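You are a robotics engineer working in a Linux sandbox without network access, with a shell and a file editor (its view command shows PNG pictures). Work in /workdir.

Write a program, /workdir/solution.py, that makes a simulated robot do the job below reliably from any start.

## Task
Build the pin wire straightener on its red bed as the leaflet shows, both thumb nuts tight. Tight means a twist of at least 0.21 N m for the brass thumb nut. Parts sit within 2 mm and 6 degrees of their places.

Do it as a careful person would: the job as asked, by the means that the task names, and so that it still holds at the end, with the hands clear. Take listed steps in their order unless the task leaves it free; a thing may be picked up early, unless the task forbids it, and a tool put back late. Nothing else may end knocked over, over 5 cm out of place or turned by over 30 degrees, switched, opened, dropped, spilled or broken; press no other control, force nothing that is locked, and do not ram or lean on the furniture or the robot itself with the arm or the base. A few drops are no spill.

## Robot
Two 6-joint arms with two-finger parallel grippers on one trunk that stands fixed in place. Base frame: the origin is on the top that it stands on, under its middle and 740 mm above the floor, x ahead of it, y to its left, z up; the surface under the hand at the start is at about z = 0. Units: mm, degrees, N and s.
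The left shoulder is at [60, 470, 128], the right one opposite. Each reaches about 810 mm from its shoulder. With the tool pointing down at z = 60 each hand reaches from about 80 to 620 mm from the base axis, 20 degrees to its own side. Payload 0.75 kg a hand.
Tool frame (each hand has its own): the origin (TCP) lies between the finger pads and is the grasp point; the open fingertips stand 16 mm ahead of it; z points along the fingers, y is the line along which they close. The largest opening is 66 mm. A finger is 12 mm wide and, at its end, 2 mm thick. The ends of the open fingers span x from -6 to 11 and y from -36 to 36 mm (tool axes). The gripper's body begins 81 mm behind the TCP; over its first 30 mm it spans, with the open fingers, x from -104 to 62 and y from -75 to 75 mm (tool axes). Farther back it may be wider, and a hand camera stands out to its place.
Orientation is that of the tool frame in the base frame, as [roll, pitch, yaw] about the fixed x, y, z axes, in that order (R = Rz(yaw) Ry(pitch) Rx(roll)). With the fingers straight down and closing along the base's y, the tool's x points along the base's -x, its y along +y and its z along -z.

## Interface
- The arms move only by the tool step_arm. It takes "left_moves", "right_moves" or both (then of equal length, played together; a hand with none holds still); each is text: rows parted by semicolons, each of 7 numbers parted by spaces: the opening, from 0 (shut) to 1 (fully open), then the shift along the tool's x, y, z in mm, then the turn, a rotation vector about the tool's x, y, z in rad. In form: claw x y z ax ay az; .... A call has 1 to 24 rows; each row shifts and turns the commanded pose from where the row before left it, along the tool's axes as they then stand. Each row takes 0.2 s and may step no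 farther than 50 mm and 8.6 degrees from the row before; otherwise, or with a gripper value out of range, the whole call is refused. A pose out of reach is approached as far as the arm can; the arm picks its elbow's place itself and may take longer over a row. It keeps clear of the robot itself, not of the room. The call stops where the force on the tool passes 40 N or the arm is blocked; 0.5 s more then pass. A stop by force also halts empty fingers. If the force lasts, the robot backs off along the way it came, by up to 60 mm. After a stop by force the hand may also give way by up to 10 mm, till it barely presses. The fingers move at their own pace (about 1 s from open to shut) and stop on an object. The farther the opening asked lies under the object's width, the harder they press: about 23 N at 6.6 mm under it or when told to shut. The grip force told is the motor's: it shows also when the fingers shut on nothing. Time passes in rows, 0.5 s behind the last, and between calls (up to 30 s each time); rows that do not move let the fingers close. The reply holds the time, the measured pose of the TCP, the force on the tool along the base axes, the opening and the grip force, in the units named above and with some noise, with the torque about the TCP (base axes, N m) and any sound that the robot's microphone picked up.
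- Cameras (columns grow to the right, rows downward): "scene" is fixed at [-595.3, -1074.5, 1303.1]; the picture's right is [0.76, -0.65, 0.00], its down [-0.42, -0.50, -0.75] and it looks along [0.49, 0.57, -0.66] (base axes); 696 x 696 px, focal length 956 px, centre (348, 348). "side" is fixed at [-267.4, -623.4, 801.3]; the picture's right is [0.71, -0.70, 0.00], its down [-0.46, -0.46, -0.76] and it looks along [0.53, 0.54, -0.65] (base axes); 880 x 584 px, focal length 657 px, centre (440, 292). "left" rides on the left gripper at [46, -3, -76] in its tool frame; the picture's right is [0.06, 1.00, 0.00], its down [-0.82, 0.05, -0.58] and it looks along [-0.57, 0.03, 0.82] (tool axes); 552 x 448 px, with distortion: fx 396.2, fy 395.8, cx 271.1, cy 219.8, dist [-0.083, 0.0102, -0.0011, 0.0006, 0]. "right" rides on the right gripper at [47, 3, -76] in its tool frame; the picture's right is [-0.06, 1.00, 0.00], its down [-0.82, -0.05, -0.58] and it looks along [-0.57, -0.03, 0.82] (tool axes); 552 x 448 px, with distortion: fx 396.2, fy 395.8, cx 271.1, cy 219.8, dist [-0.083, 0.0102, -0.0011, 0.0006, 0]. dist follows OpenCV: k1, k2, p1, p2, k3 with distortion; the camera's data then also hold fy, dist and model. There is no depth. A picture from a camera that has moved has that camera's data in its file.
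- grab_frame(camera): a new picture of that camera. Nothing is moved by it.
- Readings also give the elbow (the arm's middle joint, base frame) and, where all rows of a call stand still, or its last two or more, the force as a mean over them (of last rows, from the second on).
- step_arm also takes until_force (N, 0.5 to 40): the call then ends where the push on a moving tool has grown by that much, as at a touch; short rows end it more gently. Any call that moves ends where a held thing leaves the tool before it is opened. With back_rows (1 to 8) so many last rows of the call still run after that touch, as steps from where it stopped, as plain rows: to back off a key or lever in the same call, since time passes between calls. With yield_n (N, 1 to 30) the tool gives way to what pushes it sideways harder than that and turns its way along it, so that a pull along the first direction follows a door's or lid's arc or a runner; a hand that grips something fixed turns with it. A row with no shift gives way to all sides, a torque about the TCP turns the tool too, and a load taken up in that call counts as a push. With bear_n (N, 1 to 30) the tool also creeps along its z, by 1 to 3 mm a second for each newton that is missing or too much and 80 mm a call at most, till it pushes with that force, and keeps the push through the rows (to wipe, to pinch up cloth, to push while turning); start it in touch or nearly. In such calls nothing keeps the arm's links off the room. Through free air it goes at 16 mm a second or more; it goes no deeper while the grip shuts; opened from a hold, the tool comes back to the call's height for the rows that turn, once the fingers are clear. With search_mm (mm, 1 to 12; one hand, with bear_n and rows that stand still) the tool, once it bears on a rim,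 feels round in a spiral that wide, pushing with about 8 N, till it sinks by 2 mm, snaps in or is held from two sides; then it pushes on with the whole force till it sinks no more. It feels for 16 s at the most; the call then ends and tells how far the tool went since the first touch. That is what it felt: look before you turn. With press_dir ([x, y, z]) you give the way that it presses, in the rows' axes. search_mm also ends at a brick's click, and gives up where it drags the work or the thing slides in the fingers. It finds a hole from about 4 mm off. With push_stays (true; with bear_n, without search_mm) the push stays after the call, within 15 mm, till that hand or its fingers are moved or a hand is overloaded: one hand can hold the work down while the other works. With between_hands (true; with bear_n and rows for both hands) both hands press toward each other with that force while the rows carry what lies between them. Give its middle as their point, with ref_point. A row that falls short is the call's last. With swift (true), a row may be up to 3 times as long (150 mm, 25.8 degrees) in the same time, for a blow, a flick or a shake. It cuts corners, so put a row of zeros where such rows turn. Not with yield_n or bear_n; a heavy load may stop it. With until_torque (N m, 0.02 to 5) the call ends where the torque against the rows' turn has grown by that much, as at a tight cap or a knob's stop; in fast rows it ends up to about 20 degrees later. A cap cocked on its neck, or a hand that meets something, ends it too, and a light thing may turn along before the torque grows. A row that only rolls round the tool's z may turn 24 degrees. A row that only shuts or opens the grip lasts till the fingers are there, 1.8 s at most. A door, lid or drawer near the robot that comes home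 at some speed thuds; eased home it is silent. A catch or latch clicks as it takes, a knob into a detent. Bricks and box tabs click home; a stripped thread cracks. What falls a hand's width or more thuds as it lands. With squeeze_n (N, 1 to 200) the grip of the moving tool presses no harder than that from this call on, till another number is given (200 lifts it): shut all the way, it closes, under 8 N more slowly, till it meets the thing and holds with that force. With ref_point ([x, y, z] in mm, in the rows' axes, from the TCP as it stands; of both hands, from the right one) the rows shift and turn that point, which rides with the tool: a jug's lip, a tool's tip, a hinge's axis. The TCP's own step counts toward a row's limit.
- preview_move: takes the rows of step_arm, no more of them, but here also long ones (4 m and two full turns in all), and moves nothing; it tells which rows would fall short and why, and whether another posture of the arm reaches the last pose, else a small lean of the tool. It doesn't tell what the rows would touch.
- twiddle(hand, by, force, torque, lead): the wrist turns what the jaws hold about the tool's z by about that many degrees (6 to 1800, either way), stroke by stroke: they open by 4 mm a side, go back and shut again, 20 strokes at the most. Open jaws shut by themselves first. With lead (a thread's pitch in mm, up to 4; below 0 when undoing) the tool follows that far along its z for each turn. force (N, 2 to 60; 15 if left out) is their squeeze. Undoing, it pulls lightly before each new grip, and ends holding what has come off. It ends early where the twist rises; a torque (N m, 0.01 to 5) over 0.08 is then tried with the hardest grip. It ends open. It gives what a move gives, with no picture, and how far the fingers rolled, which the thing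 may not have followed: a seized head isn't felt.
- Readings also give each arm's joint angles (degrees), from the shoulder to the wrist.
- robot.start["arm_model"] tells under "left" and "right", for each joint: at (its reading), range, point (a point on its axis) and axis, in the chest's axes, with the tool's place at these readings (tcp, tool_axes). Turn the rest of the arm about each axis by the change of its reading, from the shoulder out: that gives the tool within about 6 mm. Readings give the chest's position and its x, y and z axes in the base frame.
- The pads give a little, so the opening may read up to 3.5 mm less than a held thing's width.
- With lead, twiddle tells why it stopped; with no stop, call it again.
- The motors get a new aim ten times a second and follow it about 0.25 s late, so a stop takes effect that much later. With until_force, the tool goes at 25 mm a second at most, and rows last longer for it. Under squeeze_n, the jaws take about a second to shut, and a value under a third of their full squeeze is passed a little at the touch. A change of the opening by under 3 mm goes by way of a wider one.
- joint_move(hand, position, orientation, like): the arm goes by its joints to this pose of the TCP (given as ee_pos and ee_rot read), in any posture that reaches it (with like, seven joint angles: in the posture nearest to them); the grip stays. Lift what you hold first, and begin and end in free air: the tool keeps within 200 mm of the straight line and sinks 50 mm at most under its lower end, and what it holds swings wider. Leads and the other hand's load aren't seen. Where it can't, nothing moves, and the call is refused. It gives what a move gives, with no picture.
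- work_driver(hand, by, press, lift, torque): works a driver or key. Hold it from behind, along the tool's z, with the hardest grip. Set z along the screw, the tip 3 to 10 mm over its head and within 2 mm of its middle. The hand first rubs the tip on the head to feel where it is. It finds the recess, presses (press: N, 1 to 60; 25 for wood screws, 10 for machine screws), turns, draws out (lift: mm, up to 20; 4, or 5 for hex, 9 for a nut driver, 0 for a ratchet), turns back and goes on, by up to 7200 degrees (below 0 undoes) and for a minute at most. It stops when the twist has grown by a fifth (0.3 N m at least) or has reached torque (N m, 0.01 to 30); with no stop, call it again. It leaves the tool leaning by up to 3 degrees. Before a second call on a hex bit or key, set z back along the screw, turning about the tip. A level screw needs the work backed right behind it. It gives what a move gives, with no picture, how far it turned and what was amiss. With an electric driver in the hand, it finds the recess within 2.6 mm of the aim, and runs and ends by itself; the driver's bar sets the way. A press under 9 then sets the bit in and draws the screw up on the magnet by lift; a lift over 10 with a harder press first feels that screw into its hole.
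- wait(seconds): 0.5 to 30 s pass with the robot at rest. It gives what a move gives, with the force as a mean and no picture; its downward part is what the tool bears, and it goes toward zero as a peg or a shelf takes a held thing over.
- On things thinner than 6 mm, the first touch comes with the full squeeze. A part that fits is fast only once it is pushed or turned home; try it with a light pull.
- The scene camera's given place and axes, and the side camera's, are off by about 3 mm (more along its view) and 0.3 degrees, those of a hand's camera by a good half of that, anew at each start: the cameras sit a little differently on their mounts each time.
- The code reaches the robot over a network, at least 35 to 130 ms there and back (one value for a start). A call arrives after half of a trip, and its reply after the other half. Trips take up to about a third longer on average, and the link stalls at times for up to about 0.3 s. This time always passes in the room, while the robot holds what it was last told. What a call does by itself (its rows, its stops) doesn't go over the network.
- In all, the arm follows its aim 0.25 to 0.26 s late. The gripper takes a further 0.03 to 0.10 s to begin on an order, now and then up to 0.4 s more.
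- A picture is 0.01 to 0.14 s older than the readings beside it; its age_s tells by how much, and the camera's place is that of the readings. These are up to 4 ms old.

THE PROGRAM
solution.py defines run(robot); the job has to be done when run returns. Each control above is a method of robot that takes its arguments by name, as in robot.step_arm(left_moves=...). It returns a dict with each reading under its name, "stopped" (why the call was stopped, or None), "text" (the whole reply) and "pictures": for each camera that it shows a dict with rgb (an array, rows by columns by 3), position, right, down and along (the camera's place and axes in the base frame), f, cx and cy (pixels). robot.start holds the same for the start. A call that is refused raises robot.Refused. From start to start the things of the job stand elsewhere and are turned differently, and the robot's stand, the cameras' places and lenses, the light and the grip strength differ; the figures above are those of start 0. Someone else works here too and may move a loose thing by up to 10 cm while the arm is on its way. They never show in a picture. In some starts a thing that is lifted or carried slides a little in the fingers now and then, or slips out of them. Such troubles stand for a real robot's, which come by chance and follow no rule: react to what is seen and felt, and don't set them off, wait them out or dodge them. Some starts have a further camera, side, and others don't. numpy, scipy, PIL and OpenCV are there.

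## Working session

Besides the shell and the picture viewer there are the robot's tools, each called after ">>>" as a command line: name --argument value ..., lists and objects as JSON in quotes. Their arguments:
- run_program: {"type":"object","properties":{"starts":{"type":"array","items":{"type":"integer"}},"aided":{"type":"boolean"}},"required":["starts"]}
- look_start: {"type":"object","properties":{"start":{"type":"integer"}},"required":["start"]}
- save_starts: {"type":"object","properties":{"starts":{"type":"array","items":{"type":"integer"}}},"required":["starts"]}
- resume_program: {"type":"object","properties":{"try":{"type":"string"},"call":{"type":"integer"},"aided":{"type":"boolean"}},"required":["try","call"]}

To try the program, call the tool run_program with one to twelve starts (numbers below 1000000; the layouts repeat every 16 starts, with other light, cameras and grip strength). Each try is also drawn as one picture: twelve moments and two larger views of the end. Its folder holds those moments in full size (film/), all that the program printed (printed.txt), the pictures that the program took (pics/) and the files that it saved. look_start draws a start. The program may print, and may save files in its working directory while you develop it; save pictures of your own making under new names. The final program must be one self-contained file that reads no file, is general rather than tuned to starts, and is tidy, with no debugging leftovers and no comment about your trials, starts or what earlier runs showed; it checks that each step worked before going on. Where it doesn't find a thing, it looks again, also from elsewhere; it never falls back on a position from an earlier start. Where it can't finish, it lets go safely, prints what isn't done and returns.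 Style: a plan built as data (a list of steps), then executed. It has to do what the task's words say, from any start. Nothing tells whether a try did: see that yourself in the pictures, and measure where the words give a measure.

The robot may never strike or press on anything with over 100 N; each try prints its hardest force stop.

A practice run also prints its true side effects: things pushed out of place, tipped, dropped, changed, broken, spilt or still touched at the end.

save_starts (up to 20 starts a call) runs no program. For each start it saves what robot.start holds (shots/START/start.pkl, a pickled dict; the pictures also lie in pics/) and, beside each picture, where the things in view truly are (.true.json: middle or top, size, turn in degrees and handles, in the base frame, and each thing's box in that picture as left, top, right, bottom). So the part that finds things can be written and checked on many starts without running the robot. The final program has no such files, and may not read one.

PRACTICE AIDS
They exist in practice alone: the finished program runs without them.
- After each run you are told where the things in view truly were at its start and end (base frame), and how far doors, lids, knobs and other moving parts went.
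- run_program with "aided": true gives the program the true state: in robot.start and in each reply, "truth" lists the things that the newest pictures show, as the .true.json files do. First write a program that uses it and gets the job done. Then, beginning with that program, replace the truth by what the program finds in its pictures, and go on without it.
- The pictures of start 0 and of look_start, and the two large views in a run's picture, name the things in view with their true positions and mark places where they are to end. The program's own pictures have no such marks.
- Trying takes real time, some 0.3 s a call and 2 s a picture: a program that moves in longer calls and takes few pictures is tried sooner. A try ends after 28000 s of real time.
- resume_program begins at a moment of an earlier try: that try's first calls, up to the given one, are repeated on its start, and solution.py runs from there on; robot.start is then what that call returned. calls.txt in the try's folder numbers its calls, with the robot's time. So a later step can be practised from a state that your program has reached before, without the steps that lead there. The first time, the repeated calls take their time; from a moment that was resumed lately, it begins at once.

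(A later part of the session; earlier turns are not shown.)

```bash
cd /workdir; ls; cmp solution.py old/clean_023.py && echo same; wc -l src/*.py solution.py
```

```text
__pycache__
axle_cases.pkl
build.sh
cal1.py
cal2.py
cal3.py
cal4.py
cal5.py
cal6.py
cal7.py
cal8.py
clean.py
dev
ed.py
fr1.py
fr2.py
fr3.py
kin0.py
lm.pkl
mk.sh
mont.py
obs_003_start0.pkl
obs_003_start4.pkl
obs_003_start9.pkl
old
pics
runs
shots
sol.py
solution.py
src
start0
top.py
v
same
   163 src/10_core.py
   152 src/15_view.py
   233 src/20_arm.py
   297 src/35_find.py
    65 src/37_calib.py
   266 src/40_bench.py
   337 src/50_survey.py
   522 src/60_build.py
    16 src/70_run.py
  2010 solution.py
  4061 total
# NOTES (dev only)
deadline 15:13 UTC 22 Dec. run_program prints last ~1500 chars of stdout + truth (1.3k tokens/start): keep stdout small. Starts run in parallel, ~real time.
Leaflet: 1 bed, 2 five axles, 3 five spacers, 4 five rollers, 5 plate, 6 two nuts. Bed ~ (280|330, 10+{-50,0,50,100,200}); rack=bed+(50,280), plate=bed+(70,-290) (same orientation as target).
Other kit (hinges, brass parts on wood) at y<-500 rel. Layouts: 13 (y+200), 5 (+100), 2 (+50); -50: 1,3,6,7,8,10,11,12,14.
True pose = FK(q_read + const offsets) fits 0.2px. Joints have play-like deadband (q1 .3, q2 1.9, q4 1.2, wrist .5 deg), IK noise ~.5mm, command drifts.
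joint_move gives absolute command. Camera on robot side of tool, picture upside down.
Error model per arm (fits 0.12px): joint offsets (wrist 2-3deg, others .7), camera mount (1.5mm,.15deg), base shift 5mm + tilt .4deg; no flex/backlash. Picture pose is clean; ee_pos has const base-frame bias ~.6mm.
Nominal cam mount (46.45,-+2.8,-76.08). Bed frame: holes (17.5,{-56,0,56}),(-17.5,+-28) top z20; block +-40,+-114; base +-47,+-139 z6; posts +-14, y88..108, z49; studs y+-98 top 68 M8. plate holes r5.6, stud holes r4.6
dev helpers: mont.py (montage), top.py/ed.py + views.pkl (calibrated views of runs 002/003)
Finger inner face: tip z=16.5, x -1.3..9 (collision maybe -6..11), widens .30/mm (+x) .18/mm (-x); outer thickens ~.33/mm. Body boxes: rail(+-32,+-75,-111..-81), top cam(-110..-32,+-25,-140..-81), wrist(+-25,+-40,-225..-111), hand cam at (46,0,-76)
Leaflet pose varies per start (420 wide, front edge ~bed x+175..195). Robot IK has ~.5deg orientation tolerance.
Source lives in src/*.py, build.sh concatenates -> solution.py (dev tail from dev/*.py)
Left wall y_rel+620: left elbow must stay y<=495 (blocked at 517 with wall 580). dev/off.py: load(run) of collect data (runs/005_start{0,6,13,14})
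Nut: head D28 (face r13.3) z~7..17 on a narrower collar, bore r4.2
files >40MB are lost on restart. dev/harness.py (LOG, keep_view, checkpoint/restore), build: ./build.sh dev/harness.py dev/t_all.py
```

```bash
cd /workdir; cat src/10_core.py src/15_view.py
```

```text
"""Build the pin wire straightener on its red bed.

The arms' readings are some millimetres and degrees off, so each arm is first calibrated
with its hand camera against the five holes of the bare bed.  Every part is then looked at
just before it is taken, measured again in the fingers, steered over its place by feedback
on the readings, and looked at once more when it has been let go.

Units are mm and degrees.  Poses are 4 x 4 matrices in the base frame.
"""
import itertools
from dataclasses import dataclass, replace

import cv2
import numpy as np
from scipy.optimize import least_squares
from scipy.spatial.transform import Rotation

# ---------------------------------------------------------------------------------------
# The kit.  Places are given in the bed's frame, whose origin is on the table under its middle.
# ---------------------------------------------------------------------------------------

HOLES = np.array([(17.5, -56), (-17.5, -28), (17.5, 0), (-17.5, 28), (17.5, 56)])
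STUDS = np.array([(0.0, -98), (0.0, 98)])
HOLE_RADIUS, HOLE_FLOOR, BED_TOP = 5.1, 6.0, 20.0
POST_TOP, THREAD_START, STUD_TOP = 48.0, 61.5, 68.0
PLATE_HOLES, PLATE_BORES = np.vstack([HOLES, STUDS]), [5.6] * 5 + [4.6] * 2
RACK_SLOTS = np.array([(0.0, y) for y in (-84, -42, 0, 42, 84)])
RACK_FLOOR, RACK_TOP, STAND_TOP = 8.0, 26.0, 18.0
LEAFLET_WIDTH, LEAFLET_HEIGHT, LEAFLET_SETBACK, LEAFLET_DEPTH = 420.0, 273.0, 130.0, 195.0
# The share of the table that belongs to this kit: beyond it are walls and another kit.
WORK_DEPTH, WORK_LEFT, WORK_RIGHT = 400.0, 610.0, -520.0


@dataclass(frozen=True)
class Kind:
    """A kind of part.  A part's frame has its origin in the middle of its top face."""
    name: str
    count: int
    width: float
    length: float
    height: float
    grip: float  # how far under the top face the fingertips hold it
    face: float = 0.0  # radius of the top face of a round part
    bore: float = 0.0
    brass: bool = False


AXLE = Kind("axle", 5, 10, 10, 52, grip=22, face=3.7)
SPACER = Kind("spacer", 5, 19, 19, 9, grip=8, face=9.4, bore=5.5, brass=True)
ROLLER = Kind("roller", 5, 36, 36, 18, grip=17, face=17.8, bore=5.5)
PLATE = Kind("bridge plate", 1, 54, 228, 6, grip=6.5)
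NUT = Kind("thumb nut", 2, 28, 28, 17, grip=11, face=13.3, bore=4.2, brass=True)
UPTURNED_NUT = replace(NUT, grip=16, face=8.05, bore=4.55)  # lying on its head, with its collar up
RINGS = (SPACER, ROLLER, NUT, UPTURNED_NUT)


@dataclass(eq=False)
class Part:
    kind: Kind
    pose: np.ndarray
    quality: float = 1.0
    built: bool = False

    @property
    def place(self):
        return self.pose[:3, 3]

    @property
    def foot(self):
        return apply(self.pose, -UP * self.kind.height)

    @property
    def tumbled(self):
        """Whether an axle has fallen over, or a ring lies otherwise than flat on the table."""
        if self.kind is AXLE:
            return self.pose[2, 2] < 0.9
        return self.kind in RINGS and (self.pose[2, 2] < 0.997 or abs(self.place[2] - self.kind.height) > 3)

    def swap_ends(self):
        self.pose = self.pose @ shift(-UP * self.kind.height) @ turn("x", 180)


class Trouble(Exception):
    """An attempt went wrong; the step may be tried again."""


MISHAPS = (Trouble, ValueError, cv2.error)  # a fit to a poor picture may also fail in its numbers


# ---------------------------------------------------------------------------------------
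# Geometry
# ---------------------------------------------------------------------------------------

UP = np.array([0.0, 0.0, 1.0])


def turn(axis, degrees):
    """Pose(s) turned about one coordinate axis."""
    angle = np.radians(degrees)
    i = "xyz".index(axis)
    j, k = (i + 1) % 3, (i + 2) % 3
    pose = np.zeros(np.shape(angle) + (4, 4))
    pose[..., i, i] = pose[..., 3, 3] = 1
    pose[..., j, j] = pose[..., k, k] = np.cos(angle)
    pose[..., k, j], pose[..., j, k] = np.sin(angle), -np.sin(angle)
    return pose


def shift(offset):
    """Pose(s) shifted by an offset."""
    offset = np.asarray(offset, float)
    pose = np.tile(np.eye(4), offset.shape[:-1] + (1, 1))
    pose[..., :3, 3] = offset
    return pose


def nudge(offset, degrees):
    """A pose from an offset and a rotation vector."""
    pose = shift(offset)
    pose[:3, :3] = Rotation.from_rotvec(np.radians(degrees)).as_matrix()
    return pose


def flat_pose(x, y, yaw):
    return shift([x, y, 0]) @ turn("z", yaw)


def inverse(pose):
    return np.linalg.inv(pose)


def apply(pose, points):
    """Points carried by one pose, or by each of several."""
    points = np.asarray(points, float)
    origin = pose[..., :3, 3] if points.ndim == 1 else pose[..., None, :3, 3]
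    return points @ np.swapaxes(pose[..., :3, :3], -1, -2) + origin


def at_height(xy, z):
    xy = np.asarray(xy, float)[..., :2]
    return np.concatenate([xy, np.full(xy.shape[:-1] + (1,), float(z))], axis=-1)


def norm(vectors):
    return np.linalg.norm(vectors, axis=-1)


def angle_of(pose):
    """How far a pose is turned, in degrees."""
    cosine = (np.trace(pose[..., :3, :3], axis1=-2, axis2=-1) - 1) / 2
    return np.degrees(np.arccos(np.clip(cosine, -1, 1)))


def yaw_of(pose):
    return np.degrees(np.arctan2(pose[1, 0], pose[0, 0]))


def tool_pose(place, yaw, lean=0.0, point=(0, 0, 0)):
    """The tool pointing down, leaning towards the heading `yaw`, with its `point` at `place`."""
    attitude = turn("z", yaw) @ turn("y", 180 - np.asarray(lean, float))
    return shift(place) @ attitude @ shift(-np.asarray(point, float))


# ---------------------------------------------------------------------------------------
# Pictures
# ---------------------------------------------------------------------------------------

FINGER_TIP = 16.5


def camera_pose(picture):
    pose = shift(picture["position"])
    axes = np.column_stack([picture["right"], picture["down"], picture["along"]])
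    pose[:3, :3] = Rotation.from_matrix(axes).as_matrix()
    return pose


def finger_points(opening, back, end=(-2.5, 9.5)):
    """Points on both fingers' outlines, at these distances behind their tips (tool frame)."""
    back = np.asarray(back, float)
    flare = np.minimum(back, 62)
    low, high = np.minimum(end[0], -2.5 - 0.18 * flare), np.maximum(end[1], 9.5 + 0.3 * flare)
    thick = 2.5 + 0.33 * flare
    points = [np.column_stack([low + across * (high - low), opening / 2 + deep * thick, FINGER_TIP - back])
              for across in np.linspace(0, 1, 4) for deep in (0, 1)]
    return np.array([np.vstack(points) * [1, sign, 1] for sign in (1, -1)])


class View:
    """A picture with its camera.  A hand camera's pose follows its arm's calibration."""

    def __init__(self, picture, arm=None, q=None, opening=None):
        self.picture, self.arm, self.q, self.opening = picture, arm, q, opening
        self.image = cv2.GaussianBlur(picture["rgb"], (0, 0), 0.6)
        self.focal = np.array([picture["f"], picture.get("fy", picture["f"])])
        self.centre = np.array([picture["cx"], picture["cy"]])
        self.distortion = np.array(picture.get("dist", np.zeros(5)), float)
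        self.clear = np.full(self.image.shape[:2], 255, np.uint8)
        self.tint = np.ones(3)  # the table's colour in this camera
        self.update()

    def update(self):
        if self.arm is None:
            self.pose = camera_pose(self.picture)
            return
        self.tool, self.tint = self.arm.pose_at(self.q), self.arm.tint
        self.pose = self.tool @ self.arm.camera_in_tool()
        self.clear[:] = 255
        for finger in finger_points(self.opening, [0, 25, 50, 62]):
            local = apply(inverse(self.arm.camera_in_tool()), finger)
            outline = cv2.convexHull(self.pixels(local).astype(np.int32))
            cv2.fillConvexPoly(self.clear, outline, 0)
            cv2.polylines(self.clear, [outline], True, 0, 7)

    def pixels(self, local):
        """Pixels of points in the camera's frame."""
        xy = local[..., :2] / np.maximum(local[..., 2:], 1.0)
        x, y = np.moveaxis(xy, -1, 0)
        k1, k2, p1, p2, _ = self.distortion
        r2 = np.minimum(x * x + y * y, 2.0)
        skew = np.stack([2 * p1 * x * y + p2 * (r2 + 2 * x * x), p1 * (r2 + 2 * y * y) + 2 * p2 * x * y], axis=-1)
        return (xy * (1 + k1 * r2 + k2 * r2 * r2)[..., None] + np.clip(skew, -0.01, 0.01)) * self.focal + self.centre

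    def project(self, points):
        return self.pixels((points - self.pose[:3, 3]) @ self.pose[:3, :3])

    def on_level(self, pixels, z):
        """Where the rays of pixels meet the height z."""
        flat = (np.reshape(pixels, (-1, 1, 2)) - self.centre) / self.focal
        flat = cv2.undistortPoints(flat, np.eye(3), self.distortion).reshape(-1, 2)
        rays = at_height(flat, 1) @ self.pose[:3, :3].T
        return self.pose[:3, 3] + rays * ((z - self.pose[2, 3]) / np.minimum(rays[:, 2:], -1e-3))

    def sample(self, pixels, image=None):
        """Colours at pixels, and whether each is in the picture and clear of the fingers."""
        image = self.image.astype(np.float32) if image is None else image
        shape = np.shape(pixels)[:-1]
        grid = np.clip(np.reshape(pixels, (shape[0], -1, 2)), -9, 9999).astype(np.float32)
        colours = cv2.remap(image, grid, None, cv2.INTER_LINEAR)
        seen = cv2.remap(self.clear, grid, None, cv2.INTER_LINEAR) == 255
        return colours.reshape(shape + image.shape[2:]), seen.reshape(shape)

    def shows(self, poses, points):
        """How well this camera would show each point from each of some poses, from 0 to 1."""
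        local = apply(inverse(poses), points)
        _, seen = self.sample(self.pixels(local), self.clear)
        return seen * (local[..., 2] > 50) * np.clip((520 - norm(local)) / 170, 0, 1)

    def colours(self, points):
        return self.sample(self.project(points))


def is_red(colours):
    red, green, blue = np.moveaxis(colours.astype(np.float32), -1, 0)
    return (red > 1.75 * green) & (red > 1.75 * blue) & (red > 35)


def table_tint(views, bed):
    """The colour that the table around the bed has in some views of one camera."""
    grid = apply(bed, at_height(np.mgrid[-200:160:10, -250:251:10].reshape(2, -1).T, 0))
    samples = [view.colours(grid) for view in views]
    colours = np.vstack([colours[seen & ~is_red(colours)] + 1 for colours, seen in samples])
    return np.median(colours / colours[:, 1:2], axis=0) if len(colours) else np.ones(3)


def circle(radius, z=0.0, count=48):
    """An outline: points on a level circle, and a second point just beyond each."""
    angles = np.linspace(0, 2 * np.pi, count, endpoint=False) + np.array([[0], [0.01]])
    return np.stack([radius * np.cos(angles), radius * np.sin(angles), np.full_like(angles, z)], axis=-1)


def find_edges(view, outline, reach):
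    """The strongest edge within `reach` pixels across each point of an outline."""
    pixels, beyond = view.project(outline)
    normals = (beyond - pixels)[:, ::-1] * [1, -1]
    normals /= norm(normals)[:, None] + 1e-12
    offsets = np.arange(-reach - 1, reach + 1.01, 0.5)
    colours, seen = view.sample(pixels[:, None] + offsets[:, None] * normals[:, None])
    slope = norm(colours[:, 2:] - colours[:, :-2])
    peak, rows = slope[:, 1:-1].argmax(axis=1) + 1, np.arange(len(pixels))
    before, top, after = (slope[rows, peak + i] for i in (-1, 0, 1))
    offset = offsets[peak + 1] + 0.25 * (before - after) / np.minimum(before - 2 * top + after, -1e-6)
    seen = seen.all(axis=1)
    return pixels + offset[:, None] * normals, normals, seen & (top > 3) & (top >= np.maximum(before, after)), seen


def fit_outline(views, outline_at, guess, spread, reaches=(5, 3, 2)):
    """Fit the parameters of an outline, or of one outline for each view, to the edges in some views.

    Gives the parameters and the share of the visible outline that lies on an edge.
    """
    def outlines(values):
        outline = outline_at(values)
        return outline if outline.ndim == 4 else [outline] * len(views)

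    guess = best = np.array(guess, float)
    for reach in reaches:
        edges = [find_edges(view, outline, reach) for view, outline in zip(views, outlines(best))]

        def misses(values):
            drawn = [view.project(outline[0]) for view, outline in zip(views, outlines(values))]
            return np.concatenate([((points - pixels) * normals).sum(axis=1)[found]
                                   for points, (pixels, normals, found, _) in zip(drawn, edges)])

        for _ in range(3):
            miss = misses(best)
            slopes = np.column_stack([(misses(best + step) - miss) / 1e-3 for step in np.diag(spread) * 1e-3])
            weights = 1 / (1 + (miss / (0.25 * reach)) ** 2) ** 2
            hessian = (slopes.T * weights) @ slopes + np.eye(len(best))
            best = best - spread * np.linalg.solve(hessian, slopes.T @ (weights * miss) + (best - guess) / spread)
    visible = sum(seen.sum() for *_, seen in edges)
    scale = views[0].focal[0] / norm(outlines(best)[0][0].mean(axis=0) - views[0].pose[:3, 3])
    return best, (np.abs(misses(best)) < max(0.9, 0.45 * scale)).sum() / max(visible, 0.4 * len(edges[0][3]))
```

```bash
cd /workdir; cat src/20_arm.py src/35_find.py
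```

```text
# ---------------------------------------------------------------------------------------
# An arm
# ---------------------------------------------------------------------------------------

FULL_OPENING = 66.0
CAMERA_PLACE = np.array([46.45, 2.8, -76.1])  # in the right tool's frame; the left one mirrors it
JOINT_LOW = np.array([-170, -88, 14, -85, 12, -168])
JOINT_HIGH = np.array([170, 78, 162, 85, 122, 168])
# How far each joint rests from its aim after turning forward, and after turning back.
LAG_FORWARD = np.array([-0.15, -0.25, -0.55, -0.2, -0.25, -0.2])
LAG_BACK = np.array([0.15, 1.45, 0.6, 0.2, 0.25, 0.2])
STIFFNESS = 800.0  # N of push per radian that the aim lies under what the tool touches, as seen from the shoulder
# What calibration may find: joint offsets, camera shift and turn, base shift and tilt.
ERROR_SPREAD = np.array([1.0] * 3 + [3.0] * 3 + [1.5] * 3 + [0.15] * 3 + [5.0] * 3 + [0.4] * 2)


class Arm:
    """Kinematics, calibration and motion of one arm.

    Joint angles are those of the ideal linkage that gives the read pose.  The methods take and
    give true poses: the read ones corrected by the calibration in `errors`.
    """

    def __init__(self, robot, hand):
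        self.robot, self.hand = robot, hand
        self.side = 1 if hand == "left" else -1
        model = robot.start["arm_model"][hand]
        points = np.array(model["point"])
        self.shoulder = points[1] + robot.start["chest position"]
        self.links = norm(np.diff([points[1], points[3], points[5], model["tcp"]], axis=0))
        self.errors = np.zeros(len(ERROR_SPREAD))
        self.tint = np.ones(3)
        self.opening = FULL_OPENING
        self.held = None
        self.lag = (LAG_FORWARD + LAG_BACK) / 2
        self.reply = robot.start
        picture = robot.start["pictures"][hand]
        self.mount = inverse(self._reading()) @ camera_pose(picture)
        self.mount[:3, 3] = CAMERA_PLACE * [1, -self.side, 1]
        self.biases = [(camera_pose(picture) @ inverse(self.mount) - self._reading())[:3, 3]]
        self.q = self._solve(self._read_pose())

    # Kinematics

    def frames(self, q):
        """The ideal linkage's elbow, wrist and tool poses."""
        a, b, c, d, e, f = np.moveaxis(q, -1, 0)
        upper, fore, hand = (shift(UP * length) for length in self.links)
        elbow = shift(self.shoulder) @ turn("z", a) @ turn("y", b) @ upper
        wrist = elbow @ turn("y", c) @ fore
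        return elbow, wrist, wrist @ turn("z", d) @ turn("y", e) @ turn("z", f) @ hand

    def _solve(self, pose):
        """The ideal linkage's joint angles, elbow up; NaN well beyond its reach."""
        upper, fore, hand = self.links
        x, y, z = np.moveaxis(apply(pose, -UP * hand) - self.shoulder, -1, 0)
        cosine = (x * x + y * y + z * z - upper ** 2 - fore ** 2) / (2 * upper * fore)
        c = np.where(cosine < 1.02, np.arccos(np.clip(cosine, -1, 1)), np.nan)
        b = np.arctan2(np.hypot(x, y), z) - np.arctan2(fore * np.sin(c), upper + fore * np.cos(c))
        a, b, c = np.degrees([np.arctan2(y, x), b, c])
        w = turn("y", -b - c) @ turn("z", -a) @ pose
        wrist = np.degrees([np.arctan2(w[..., 1, 2], w[..., 0, 2]),
                            np.arctan2(np.hypot(w[..., 0, 2], w[..., 1, 2]), w[..., 2, 2]),
                            np.arctan2(w[..., 2, 1], -w[..., 2, 0])])
        return np.stack([a, b, c, *wrist], axis=-1)

    def _base(self, errors):
        return nudge(self.shoulder + errors[12:15], [*errors[15:], 0]) @ shift(-self.shoulder)

    def pose_at(self, q, errors=None):
        errors = self.errors if errors is None else errors
        return self._base(errors) @ self.frames(q + errors[:6])[2]

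    def camera_in_tool(self, errors=None):
        errors = self.errors if errors is None else errors
        return shift(errors[6:9]) @ self.mount @ nudge([0, 0, 0], errors[9:12])

    def joints_for(self, pose):
        return self._solve(inverse(self._base(self.errors)) @ pose) - self.errors[:6]

    def reaches(self, pose, spare=0.0):
        q = self.joints_for(pose)
        return np.all((q > JOINT_LOW + spare) & (q < JOINT_HIGH - spare), axis=-1)

    def heading_to(self, place):
        offset = np.asarray(place)[:2] - self.shoulder[:2]
        return np.degrees(np.arctan2(offset[1], offset[0]))

    # Readings

    def _reading(self):
        pose = shift(self.reply[self.hand + "_ee_pos"])
        pose[:3, :3] = Rotation.from_euler("xyz", self.reply[self.hand + "_ee_rot"], degrees=True).as_matrix()
        return pose

    def _read_pose(self):
        return shift(np.mean(self.biases, axis=0)) @ self._reading()

    @property
    def pose(self):
        return self.pose_at(self.q)

    @property
    def width(self):
        return self.reply[self.hand + "_grip_width"]

    @property
    def push(self):
        """The upward force on the tool, which the joints' friction hardly blurs."""
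        return self.reply[self.hand + "_contact_force"][2]

    @property
    def twist(self):
        """The torque that holds the tool back from turning clockwise, in N m."""
        return self.reply[self.hand + "_ft_torque"][2]

    def _take_reply(self, reply, aims):
        """Note the readings, and where in its play each joint now rests."""
        self.reply = reply
        before, self.q = self.q, self._solve(self._read_pose())
        steps = np.diff(np.vstack([before - self.lag, aims]), axis=0)
        expected, travel = self.lag, 0
        for step in steps:
            last, expected = expected, np.clip(expected - step, LAG_FORWARD, LAG_BACK)
            travel = travel + np.abs(step + expected - last)
        moved, asked = self.q - before, steps.sum(axis=0)
        lag = np.clip(self.q - aims[-1], LAG_FORWARD, LAG_BACK)
        lag = np.where((moved > 0.2) & (asked > 0), LAG_FORWARD, lag)
        lag = np.where((moved < -0.2) & (asked < 0), LAG_BACK, lag)
        self.lag = np.where((travel > 2) & (not reply["stopped"]), expected, lag)
        TRACE(self, before, aims[-1])

    def look(self):
        """A picture taken at rest."""
        self.rest()
        picture = self.robot.grab_frame(camera=self.hand)["pictures"][self.hand]
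        return View(picture, self, self._solve(camera_pose(picture) @ inverse(self.mount)), self.width)

    def learn_bias(self, view):
        """The position reading has a constant bias that the camera's data do not have."""
        self.biases.append(self.frames(view.q)[2][:3, 3] - self.reply[self.hand + "_ee_pos"])

    # Motion

    def _rows(self, aims):
        poses = self.frames(np.vstack([self.q - self.lag, aims]))[2]
        steps = inverse(poses[:-1]) @ poses[1:]
        turns = Rotation.from_matrix(steps[:, :3, :3]).as_rotvec()
        rows = np.column_stack([np.full(len(steps), self.opening / FULL_OPENING), steps[:, :3, 3], turns])
        return {self.hand + "_moves": ";".join(" ".join(f"{v:.5f}" for v in row) for row in rows)}

    def send(self, aims, **options):
        """Lead the aim through a list of joint angles."""
        aims = np.array(aims)
        if not np.isfinite(aims).all():
            raise Trouble("a pose is out of reach")
        for chunk in np.array_split(aims, -(-len(aims) // 24)):
            try:
                reply = self.robot.step_arm(**self._rows(chunk), **options)
            except self.robot.Refused as refusal:
                raise Trouble(f"a move was refused ({refusal})") from refusal
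            self._take_reply(reply, chunk)
            if self.reply["stopped"]:
                break
        return self.reply

    def rest(self, rows=1, **options):
        return self.send([self.q - self.lag] * rows, **options)

    def set_opening(self, opening, rows=1, **options):
        self.opening = float(np.clip(opening, 0, FULL_OPENING))
        return self.rest(rows, **options)

    def _aim_for(self, goal, heading):
        """The aim that brings the joints to `goal` when they arrive turning the way of `heading`."""
        edge = np.where(heading > 0, LAG_FORWARD, LAG_BACK)
        return goal - self.lag - (edge - self.lag) * np.clip(np.abs(heading) / 0.12, 0, 1)

    def follow(self, path, pace=40.0, **options):
        """Move along a dense path of joint angles that starts at the present ones, easing in and out."""
        poses = self.frames(path)[2]
        steps = inverse(poses[:-1]) @ poses[1:]
        effort = np.append(0, np.cumsum(np.maximum(norm(steps[:, :3, 3]) / pace, angle_of(steps) / 6.5) + 1e-9))
        count = int(np.ceil(effort[-1])) + (2 if effort[-1] > 0.5 else 0)
        speed = np.minimum(1, np.minimum(np.arange(1, count + 1), np.arange(count, 0, -1)) / 3)
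        along = np.cumsum(speed) / speed.sum() * effort[-1]
        goals = np.column_stack([np.interp(along, effort, joint) for joint in path.T])
        lead = self._aim_for(path[-1], path[-1] - path[int(0.7 * (len(path) - 1))]) - path[-1]
        blend = np.minimum(1, np.arange(1, count + 1) / min(count, 3))[:, None]
        return self.send(goals - self.lag * (1 - blend) + lead * blend, **options)

    def line_to(self, pose):
        """Joint angles along the straight line to a pose."""
        start, share = self.pose, np.linspace(0, 1, 12)[:, None]
        poses = shift(start[:3, 3] + share * (pose[:3, 3] - start[:3, 3]))
        spin = Rotation.from_matrix(pose[:3, :3] @ start[:3, :3].T).as_rotvec()
        poses[:, :3, :3] = Rotation.from_rotvec(share * spin).as_matrix() @ start[:3, :3]
        path = self.joints_for(poses)
        if not np.all(np.abs(np.diff(path, axis=0)) < 45):
            raise Trouble("a pose is out of reach")
        return path

    def move(self, pose, pace=20.0, **options):
        return self.follow(self.line_to(pose), pace, **options)

    def steer(self, pose):
        """One small step towards a pose that takes up most of the play of each joint that has to reverse."""
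        step = inverse(self.pose) @ pose
        goal = self.q + (self.joints_for(pose) - self.q) / max(1, norm(step[:3, 3]) / 25, angle_of(step) / 4.5)
        self.send([0.6 * self._aim_for(goal, goal - self.q) + 0.4 * (goal - self.lag)])

    def ease(self, wanted=2.0):
        """Raise the aim by as much as makes the tool push harder than wanted."""
        if self.push > wanted + 2:
            rise = (self.push - wanted) * norm((self.pose[:3, 3] - self.shoulder)[:2]) / STIFFNESS
            self.send([self.joints_for(shift(UP * rise) @ self.pose) - self.lag])

    def retreat(self, pose):
        """Move to a pose, and make sure that the tool has risen that far."""
        for _ in range(3):
            self.move(pose, 10)
            if self.pose[2, 3] > pose[2, 3] - 10:
                break

    def lift(self, rise):
        self.retreat(shift(UP * rise) @ self.pose)

    def roll(self, degrees, pace, **options):
        """Turn the last joint alone; clockwise from above is positive."""
        shares = np.linspace(0, 1, 1 + int(np.ceil(abs(degrees) / pace + 1e-6)))[1:, None]
        return self.send(self.q - self.lag + shares * [0, 0, 0, 0, 0, degrees], **options)


# ---------------------------------------------------------------------------------------
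# Finding the parts
# ---------------------------------------------------------------------------------------

class TopView:
    """The level z around a place as seen from straight above, searched for circles."""

    def __init__(self, view, z, middle=None, reach=330, step=1.25):
        self.step = step
        middle = view.on_level(view.centre - [0, 50], z)[0] if middle is None else middle
        span = np.arange(-reach, reach + self.step, self.step)
        self.grid = at_height(np.stack(np.meshgrid(middle[0] + span, middle[1] + span), axis=-1), z)
        index = np.indices(self.grid.shape[:2], np.float32) / 8
        coarse = view.project(self.grid[::8, ::8]).astype(np.float32)
        colours, seen = view.sample(cv2.remap(coarse, index[1], index[0], cv2.INTER_LINEAR, borderValue=(-9, -9)))
        seen &= (self.grid - view.pose[:3, 3]) @ view.pose[:3, 2] > 20
        tones = np.log(cv2.GaussianBlur(colours, (0, 0), 0.7) + 12)
        self.paleness = tones.min(axis=-1)
        gx, gy = (cv2.Sobel(tones, -1, *order) / 8 for order in ((1, 0), (0, 1)))
        # Each pixel's edge direction as a doubled angle (cosine, sine), faded where the edge is weak.
        field = np.stack([(gx * gx - gy * gy).sum(axis=-1), (2 * gx * gy).sum(axis=-1)])
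        self.field = field * cv2.erode(seen.astype(np.uint8), np.ones((5, 5))) / (np.hypot(*field) + 0.03 ** 2)

    def roundness(self, radius):
        """For each pixel, how well the edges around it form a circle of this radius."""
        radius /= self.step
        span = np.arange(-int(radius + 3), int(radius + 3) + 1)
        spokes = span + 1j * span[:, None]
        weights = np.exp(-0.5 * ((np.abs(spokes) - radius) / 0.6) ** 2)
        kernel = weights * np.exp(2j * np.angle(spokes)) / weights.sum()
        return cv2.filter2D(self.field[0], -1, kernel.real) + cv2.filter2D(self.field[1], -1, kernel.imag)

    def pale_disc(self, radius):
        """For each pixel, how much paler most of a disc is than most of what lies around it."""
        def around(distance):
            offsets = np.rint(circle(distance / self.step, count=12)[0, :, :2]).astype(int)
            return np.sort([np.roll(self.paleness, offset, (0, 1)) for offset in offsets], axis=0)

        return around(radius - 1.3)[2] - around(radius + 2.3)[8]

    def peaks(self, score, threshold, most):
        """Places of the highest local maxima of a score."""
        found = (score > threshold) & (score == cv2.dilate(score, np.ones((7, 7))))
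        return self.grid[found][np.argsort(-score[found])[:most]]


def circles(middles, radii, count=32):
    """An outline of several level circles."""
    radii = np.broadcast_to(radii, len(middles))
    return np.concatenate([circle(radius, count=count) + middle for middle, radius in zip(middles, radii)], axis=1)


def segments(starts, ends, count):
    """An outline along some straight lines."""
    shares = np.linspace(0.04, 0.96, count) + np.array([[0], [1e-3]])
    return np.concatenate([a + shares[..., None] * np.subtract(b, a) for a, b in zip(starts, ends)], axis=1)


def face_outline(kind):
    """The edges of a part's top face, in its own frame."""
    if kind is PLATE:
        return circles(at_height(PLATE_HOLES, 0), PLATE_BORES)
    return circles(np.zeros((2, 3)), [kind.face, kind.bore or kind.face], 56)


def axle_outline(view, middle, margin=0.0):
    """The sides and ends that a view shows of an axle, in the frame of its middle."""
    x, y, z = apply(inverse(middle), view.pose[:3, 3])
    radius, half = AXLE.width / 2 + margin, AXLE.height / 2 + margin
    sides = np.array([(0, radius, half - 2), (0, -radius, half - 2)])
    ends = np.array([(-np.sign(z * end - half ** 2) * AXLE.face, 1.5, end) for end in (half, -half)])
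    outline = np.concatenate([segments(sides, sides * [1, 1, -1], 24), segments(ends, ends * [1, -1, 1], 8)], axis=1)
    return apply(turn("z", np.degrees(np.arctan2(y, x))), outline)


def colour_around(view, pose, radius):
    """The median colour on a circle as a share of the table's, or None if little of it is in view."""
    colours, seen = view.colours(apply(pose, circle(radius)[0]))
    return (np.median(colours[seen], axis=0) + 1) / view.tint if seen.sum() > 12 else None


def is_brass(colour):
    return colour is not None and colour[2] < 0.8 * colour[1] and colour[1] > 0.72 * colour[0]


def is_grey(colour):
    return colour is not None and colour[2] > colour[1] > 1.06 * colour[0]


def has_colour_of(kind, view, face):
    """Whether a face has its kind's colour.  The plate's has to hide the red bed."""
    if kind is PLATE:
        colours, seen = view.colours(apply(face, at_height(np.mgrid[-22:23:4, -105:106:5].reshape(2, -1).T, 0)))
        return np.sum(is_red(colours) & seen) < 0.08 * seen.sum()
    colour = colour_around(view, face, (kind.face + kind.bore) / 2)
    return is_brass(colour) if kind.brass else is_grey(colour)


def find_rings(view, rings, middle=None, reach=330):
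    """Rings that lie on the table: the kind, the middle of the face and the quality of each."""
    top, found = TopView(view, 13, middle, reach), []
    for ring in rings:
        outline = face_outline(ring)
        for peak in top.peaks(np.minimum(top.roundness(ring.face), top.roundness(ring.bore) + 0.1), 0.55, 10):
            guess = view.on_level(view.project(peak), ring.height)[0]
            reaches = np.array([2, 1.5]) * max(1, 250 / norm(guess - view.pose[:3, 3]))
            place, quality = fit_outline([view], lambda xyz: outline + xyz, guess, [4, 4, 4], reaches)
            if quality > 0.7 and has_colour_of(ring, view, shift(place)):
                found.append((ring, view.on_level(view.project(place), ring.height)[0], quality))
    return found


def fit_face(view, kind, pose, reach=3.0):
    """The pose of a ring's or the plate's top face near a guess, and the share of its edges that were found.

    A ring is kept on its level: its chamfers make its size too unsure to tell its distance.
    """
    scale = view.focal[0] / norm(pose[:3, 3] - view.pose[:3, 3])
    reaches = np.maximum(np.array([reach, reach / 2, 0.8, 0.6]) * scale, 2)
    if kind is PLATE:
        def moved(v):
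            return pose @ nudge(v[:3], v[3:6])

        def holes(v):
            return apply(moved(v), circles(at_height(PLATE_HOLES, 0), PLATE_BORES + v[6]))

        values, support = fit_outline([view], holes, np.zeros(7), np.array([2, 2, 1, 0.5, 0.1, 1, 0.2]), reaches)
        return moved(values), support
    values, support = fit_outline([view], lambda v: apply(pose, circles(at_height([v[:2]] * 2, 0), v[2:], 56)),
                                  [0, 0, kind.face, kind.bore], np.array([2, 2, 0.05, 0.05]), reaches)
    return pose @ shift([*values[:2], 0]), support


def find_face(view, kind, guess, reach):
    """Like fit_face, for a ring that may be as far as `reach` from the guess, or a plate that may have tipped."""
    if kind is PLATE:
        fits = [fit_face(view, PLATE, guess @ turn("x", pitch), 6 if pitch == 0 else 4)
                for pitch in (0, -3, 3, -6, 6, -9, 9, -12, 12)]
    else:
        top = TopView(view, guess[2, 3], guess[:3, 3], reach + kind.face + 5, 0.8)
        peaks = top.peaks(top.roundness(kind.face) + top.roundness(kind.bore), 0.4, 3)
        offsets = [np.zeros(3)] + [peak - guess[:3, 3] for peak in peaks if 1.5 < norm(peak - guess[:3, 3]) < reach]
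        fits = [fit_face(view, kind, shift(offset) @ guess) for offset in offsets]
    return max(fits, key=lambda fit: fit[1])


def fit_tumbled(views, kind, guess):
    """Fit a ring's face or an axle's middle, at any height and tilt, that the first view shows about like a guess.

    Gives that pose and the share of its edges that were found.
    """
    def outline(view, margin):
        if kind is AXLE:
            return axle_outline(view, guess, margin)
        return circles(np.zeros((2, 3)), [kind.face + margin, kind.bore + margin], 20 if margin else 56)

    pixel, tilts = views[0].project(guess[:3, 3]), np.arange(-42, 43, 7)
    places = np.vstack([views[0].on_level(pixel, z) for z in np.arange(min(kind.height, kind.width / 2) - 4, 88, 2.5)])
    attitudes = (guess @ turn("x", tilts)[:, None] @ turn("y", tilts)).reshape(-1, 4, 4)
    poses, contrast = (shift(places - guess[:3, 3])[:, None] @ attitudes).reshape(-1, 4, 4), 0
    for view in views:
        tones = np.log(view.image + np.float32(12))
        (inner, seen), (outer, _) = (view.sample(view.project(apply(poses, outline(view, margin)[0])), tones)
                                     for margin in (-0.9, 0.9))
        contrast = contrast + (np.minimum(norm(inner - outer), 0.35) * seen).sum(axis=1)
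    outlines = np.array([outline(view, 0) for view in views])
    fits = [refit(views, outlines, pose, [3, 3, 5, 8, 8]) for pose in poses[np.argsort(-contrast)[:4]]]
    return max(fits, key=lambda fit: fit[1])


def refit(views, outlines, pose, spread, reaches=(3, 2, 2)):
    """Shift and tilt a round part's pose until its outlines fit; gives it and the share of the edges found."""
    def moved(v):
        return pose @ nudge(v[:3], [*v[3:], 0])

    values, support = fit_outline(views, lambda v: apply(moved(v), outlines), np.zeros(5), np.array(spread), reaches)
    return moved(values), support


def lay_axle(middle):
    """The pose, x upward, of a fallen axle with this middle.  Close above the table or the bed it lies level."""
    x, y, z = middle[:3, 2]
    height, tilt = middle[2, 3], np.degrees(np.arcsin(z))
    for level in (AXLE.width / 2, BED_TOP + AXLE.width / 2):
        if abs(height - level) < 4 and abs(tilt) < 10:
            height, tilt = level, 0
    attitude = turn("z", np.degrees(np.arctan2(-y, -x))) @ turn("y", tilt - 90)
    return shift(at_height(middle[:3, 3], height)) @ attitude @ shift(UP * AXLE.height / 2)


def find_bores(view, ring):
    """Guesses, on some level, at the face of a ring however it lies: whatever could be its bore."""
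    top = TopView(view, 30)
    faces = shift(top.peaks(top.roundness(ring.bore), 0.45, 40))
    return [face for face in faces if has_colour_of(ring, view, face)]


def find_bars(view):
    """Guesses at the middle of an axle that lies on its side: the pale bars of about its size."""
    top, bars = TopView(view, AXLE.width / 2), []
    ridges = cv2.morphologyEx(top.paleness, cv2.MORPH_TOPHAT, cv2.getStructuringElement(cv2.MORPH_ELLIPSE, (15, 15)))
    for threshold in (0.2, 0.35, 0.6):
        mask = cv2.morphologyEx((ridges > threshold).astype(np.uint8), cv2.MORPH_OPEN, np.ones((2, 2)))
        for contour in cv2.findContours(mask, cv2.RETR_LIST, cv2.CHAIN_APPROX_SIMPLE)[0]:
            middle, sides, yaw = cv2.minAreaRect(top.grid[contour[:, 0, 1], contour[:, 0, 0], :2].astype(np.float32))
            bar = shift([*middle, AXLE.width / 2]) @ turn("z", yaw + 90 * (sides[1] > sides[0])) @ turn("y", -90)
            if (38 < max(sides) < 68 and 4 < min(sides) < 16 and is_grey(colour_around(view, shift(bar[:3, 3]), 2))
                    and all(norm((bar - other)[:3, 3]) > 3 for other in bars)):
                bars.append(bar)
    return bars


def match_pattern(spots, pattern, tolerance):
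    """The pose (x, y, yaw) that lays most points of a pattern on spots, and how many it lays there."""
    spots, pattern = spots[:, :2] @ [1, 1j], pattern @ [1, 1j]
    best, most = None, 0
    for i, j in itertools.combinations(range(len(pattern)), 2):
        spins = (spots[None] - spots[:, None]) / (pattern[j] - pattern[i])
        for a, b in np.argwhere(np.abs(np.abs(spins) - 1) * abs(pattern[j] - pattern[i]) < tolerance):
            spin = spins[a, b] / abs(spins[a, b])
            origin = (spots[a] + spots[b] - spin * (pattern[i] + pattern[j])) / 2
            gaps = np.abs(origin + spin * pattern - spots[:, None]).min(axis=0)
            score = np.sum((gaps < tolerance) * (1 - 0.1 * gaps / tolerance))
            if score > most:
                best, most = np.array([origin.real, origin.imag, np.degrees(np.angle(spin))]), score
    return best, int(np.ceil(most))


def find_axle_tops(view, z):
    """Places of what looks like the top of an axle at the height z."""
    top = TopView(view, z)
    return [spot for spot in top.peaks(top.roundness(4.5) * (top.pale_disc(AXLE.face) > 0.12), 0.5, 30)
            if is_grey(colour_around(view, shift(spot), 2))]


def find_axle_top(view, place, reach):
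    """The middle of an axle's top face within reach of a place, on its level, or None."""
    top = TopView(view, place[2], place, reach + 10, 0.6)
    peaks = [peak for peak in top.peaks(top.pale_disc(AXLE.face), 0.12, 20)
             if norm(peak - place) < reach and is_grey(colour_around(view, shift(peak), 2))]
    if not peaks:
        return None
    # The rim's highlight is cut off at the face's own shade, so that it doesn't pull the middle aside.
    top = TopView(view, place[2], peaks[0], 10, 0.2)
    spokes = norm(top.grid - peaks[0])
    shade = np.median(top.paleness[spokes < 2])
    kernel = (np.clip((AXLE.face - spokes) / 0.4, -1, 1) * (spokes < AXLE.face * 2 ** 0.5))[20:-20, 20:-20]
    kernel[kernel != 0] -= kernel[kernel != 0].mean()
    score = cv2.filter2D(np.clip(top.paleness - shade, -0.5, -0.05), -1, kernel)
    return top.grid[spokes < 3][score[spokes < 3].argmax()]


def find_axle_foot(view, foot, hole):
    """The middle of a held axle's foot, on the level of a guess, from its edge against the dark hole; or None."""
    towards = turn("z", np.degrees(np.arctan2(*(view.pose[:3, 3] - foot)[1::-1])))
    places = foot + np.arange(-12, 12, 0.1)[:, None] * towards[:3, 0]
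    edges = places[:, None] + apply(towards @ turn("z", np.arange(-30, 31, 10)), [4.9, 0, 1.5])
    shade = np.log(view.colours(edges)[0].sum(axis=-1) + 30).mean(axis=1)
    against_hole = norm(view.on_level(view.project(edges[:, 3]), hole[2]) - hole) < HOLE_RADIUS - 1.2
    contrast = (np.roll(shade, 4) - np.roll(shade, -4)) * against_hole
    best = contrast[5:-5].argmax() + 5
    LOG("  foot", contrast[best], (places[best] - foot) @ towards[:3, 0], against_hole.sum())
    return places[best] if contrast[best] > 0.5 and against_hole[[best - 2, best + 2]].all() else None


def find_plate_holes(view, z):
    """Places of what looks like a hole of the bridge plate, if its face is at the height z."""
    top = TopView(view, z)
    return [spot for spot in top.peaks(top.roundness(5.2), 0.5, 20) if is_grey(colour_around(view, shift(spot), 8))]


def find_leaflet(views):
    """The pose of the middle of the leaflet's foot edge: the large pale sheet that leans back."""
    slope = np.hypot(LEAFLET_SETBACK, LEAFLET_HEIGHT)
    shades = [np.log(cv2.morphologyEx(view.image.min(axis=2), cv2.MORPH_CLOSE, np.ones((7, 7))) + np.float32(20))
              for view in views]

    def border(margin):
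        across, up = LEAFLET_WIDTH / 2 + margin, np.array([-margin, slope + margin]) / slope
        corners = [(share * LEAFLET_SETBACK, side * across, share * LEAFLET_HEIGHT)
                   for share, side in zip(up[[0, 0, 1, 1]], (-1, 1, 1, -1))]
        return segments(np.array(corners), np.roll(corners, -1, 0), 7)[0]

    best = np.array([450.0, 0, 0])
    for step, counts in ((20, (11, 22, 5)), (7, (4, 4, 4)), (2, (4, 4, 4))):
        axes = [value + step * scale * np.arange(-n, n + 1) for value, scale, n in zip(best, (1, 1, 0.3), counts)]
        poses = np.stack(np.meshgrid(*axes), axis=-1).reshape(-1, 3)
        frames, contrast = shift(at_height(poses, 0)) @ turn("z", poses[:, 2]), 0
        for view, shade in zip(views, shades):
            if view.arm is None or step < 20:
                inside, outside = (view.project(apply(frames, border(m))) for m in (-step - 1, step + 1))
                (pale, seen), (dark, also_seen) = view.sample(inside, shade), view.sample(outside, shade)
                contrast = contrast + (np.clip(pale - dark, 0, 1) * seen * also_seen).sum(axis=1)
        best = poses[contrast.argmax()]
    return flat_pose(*best)
```

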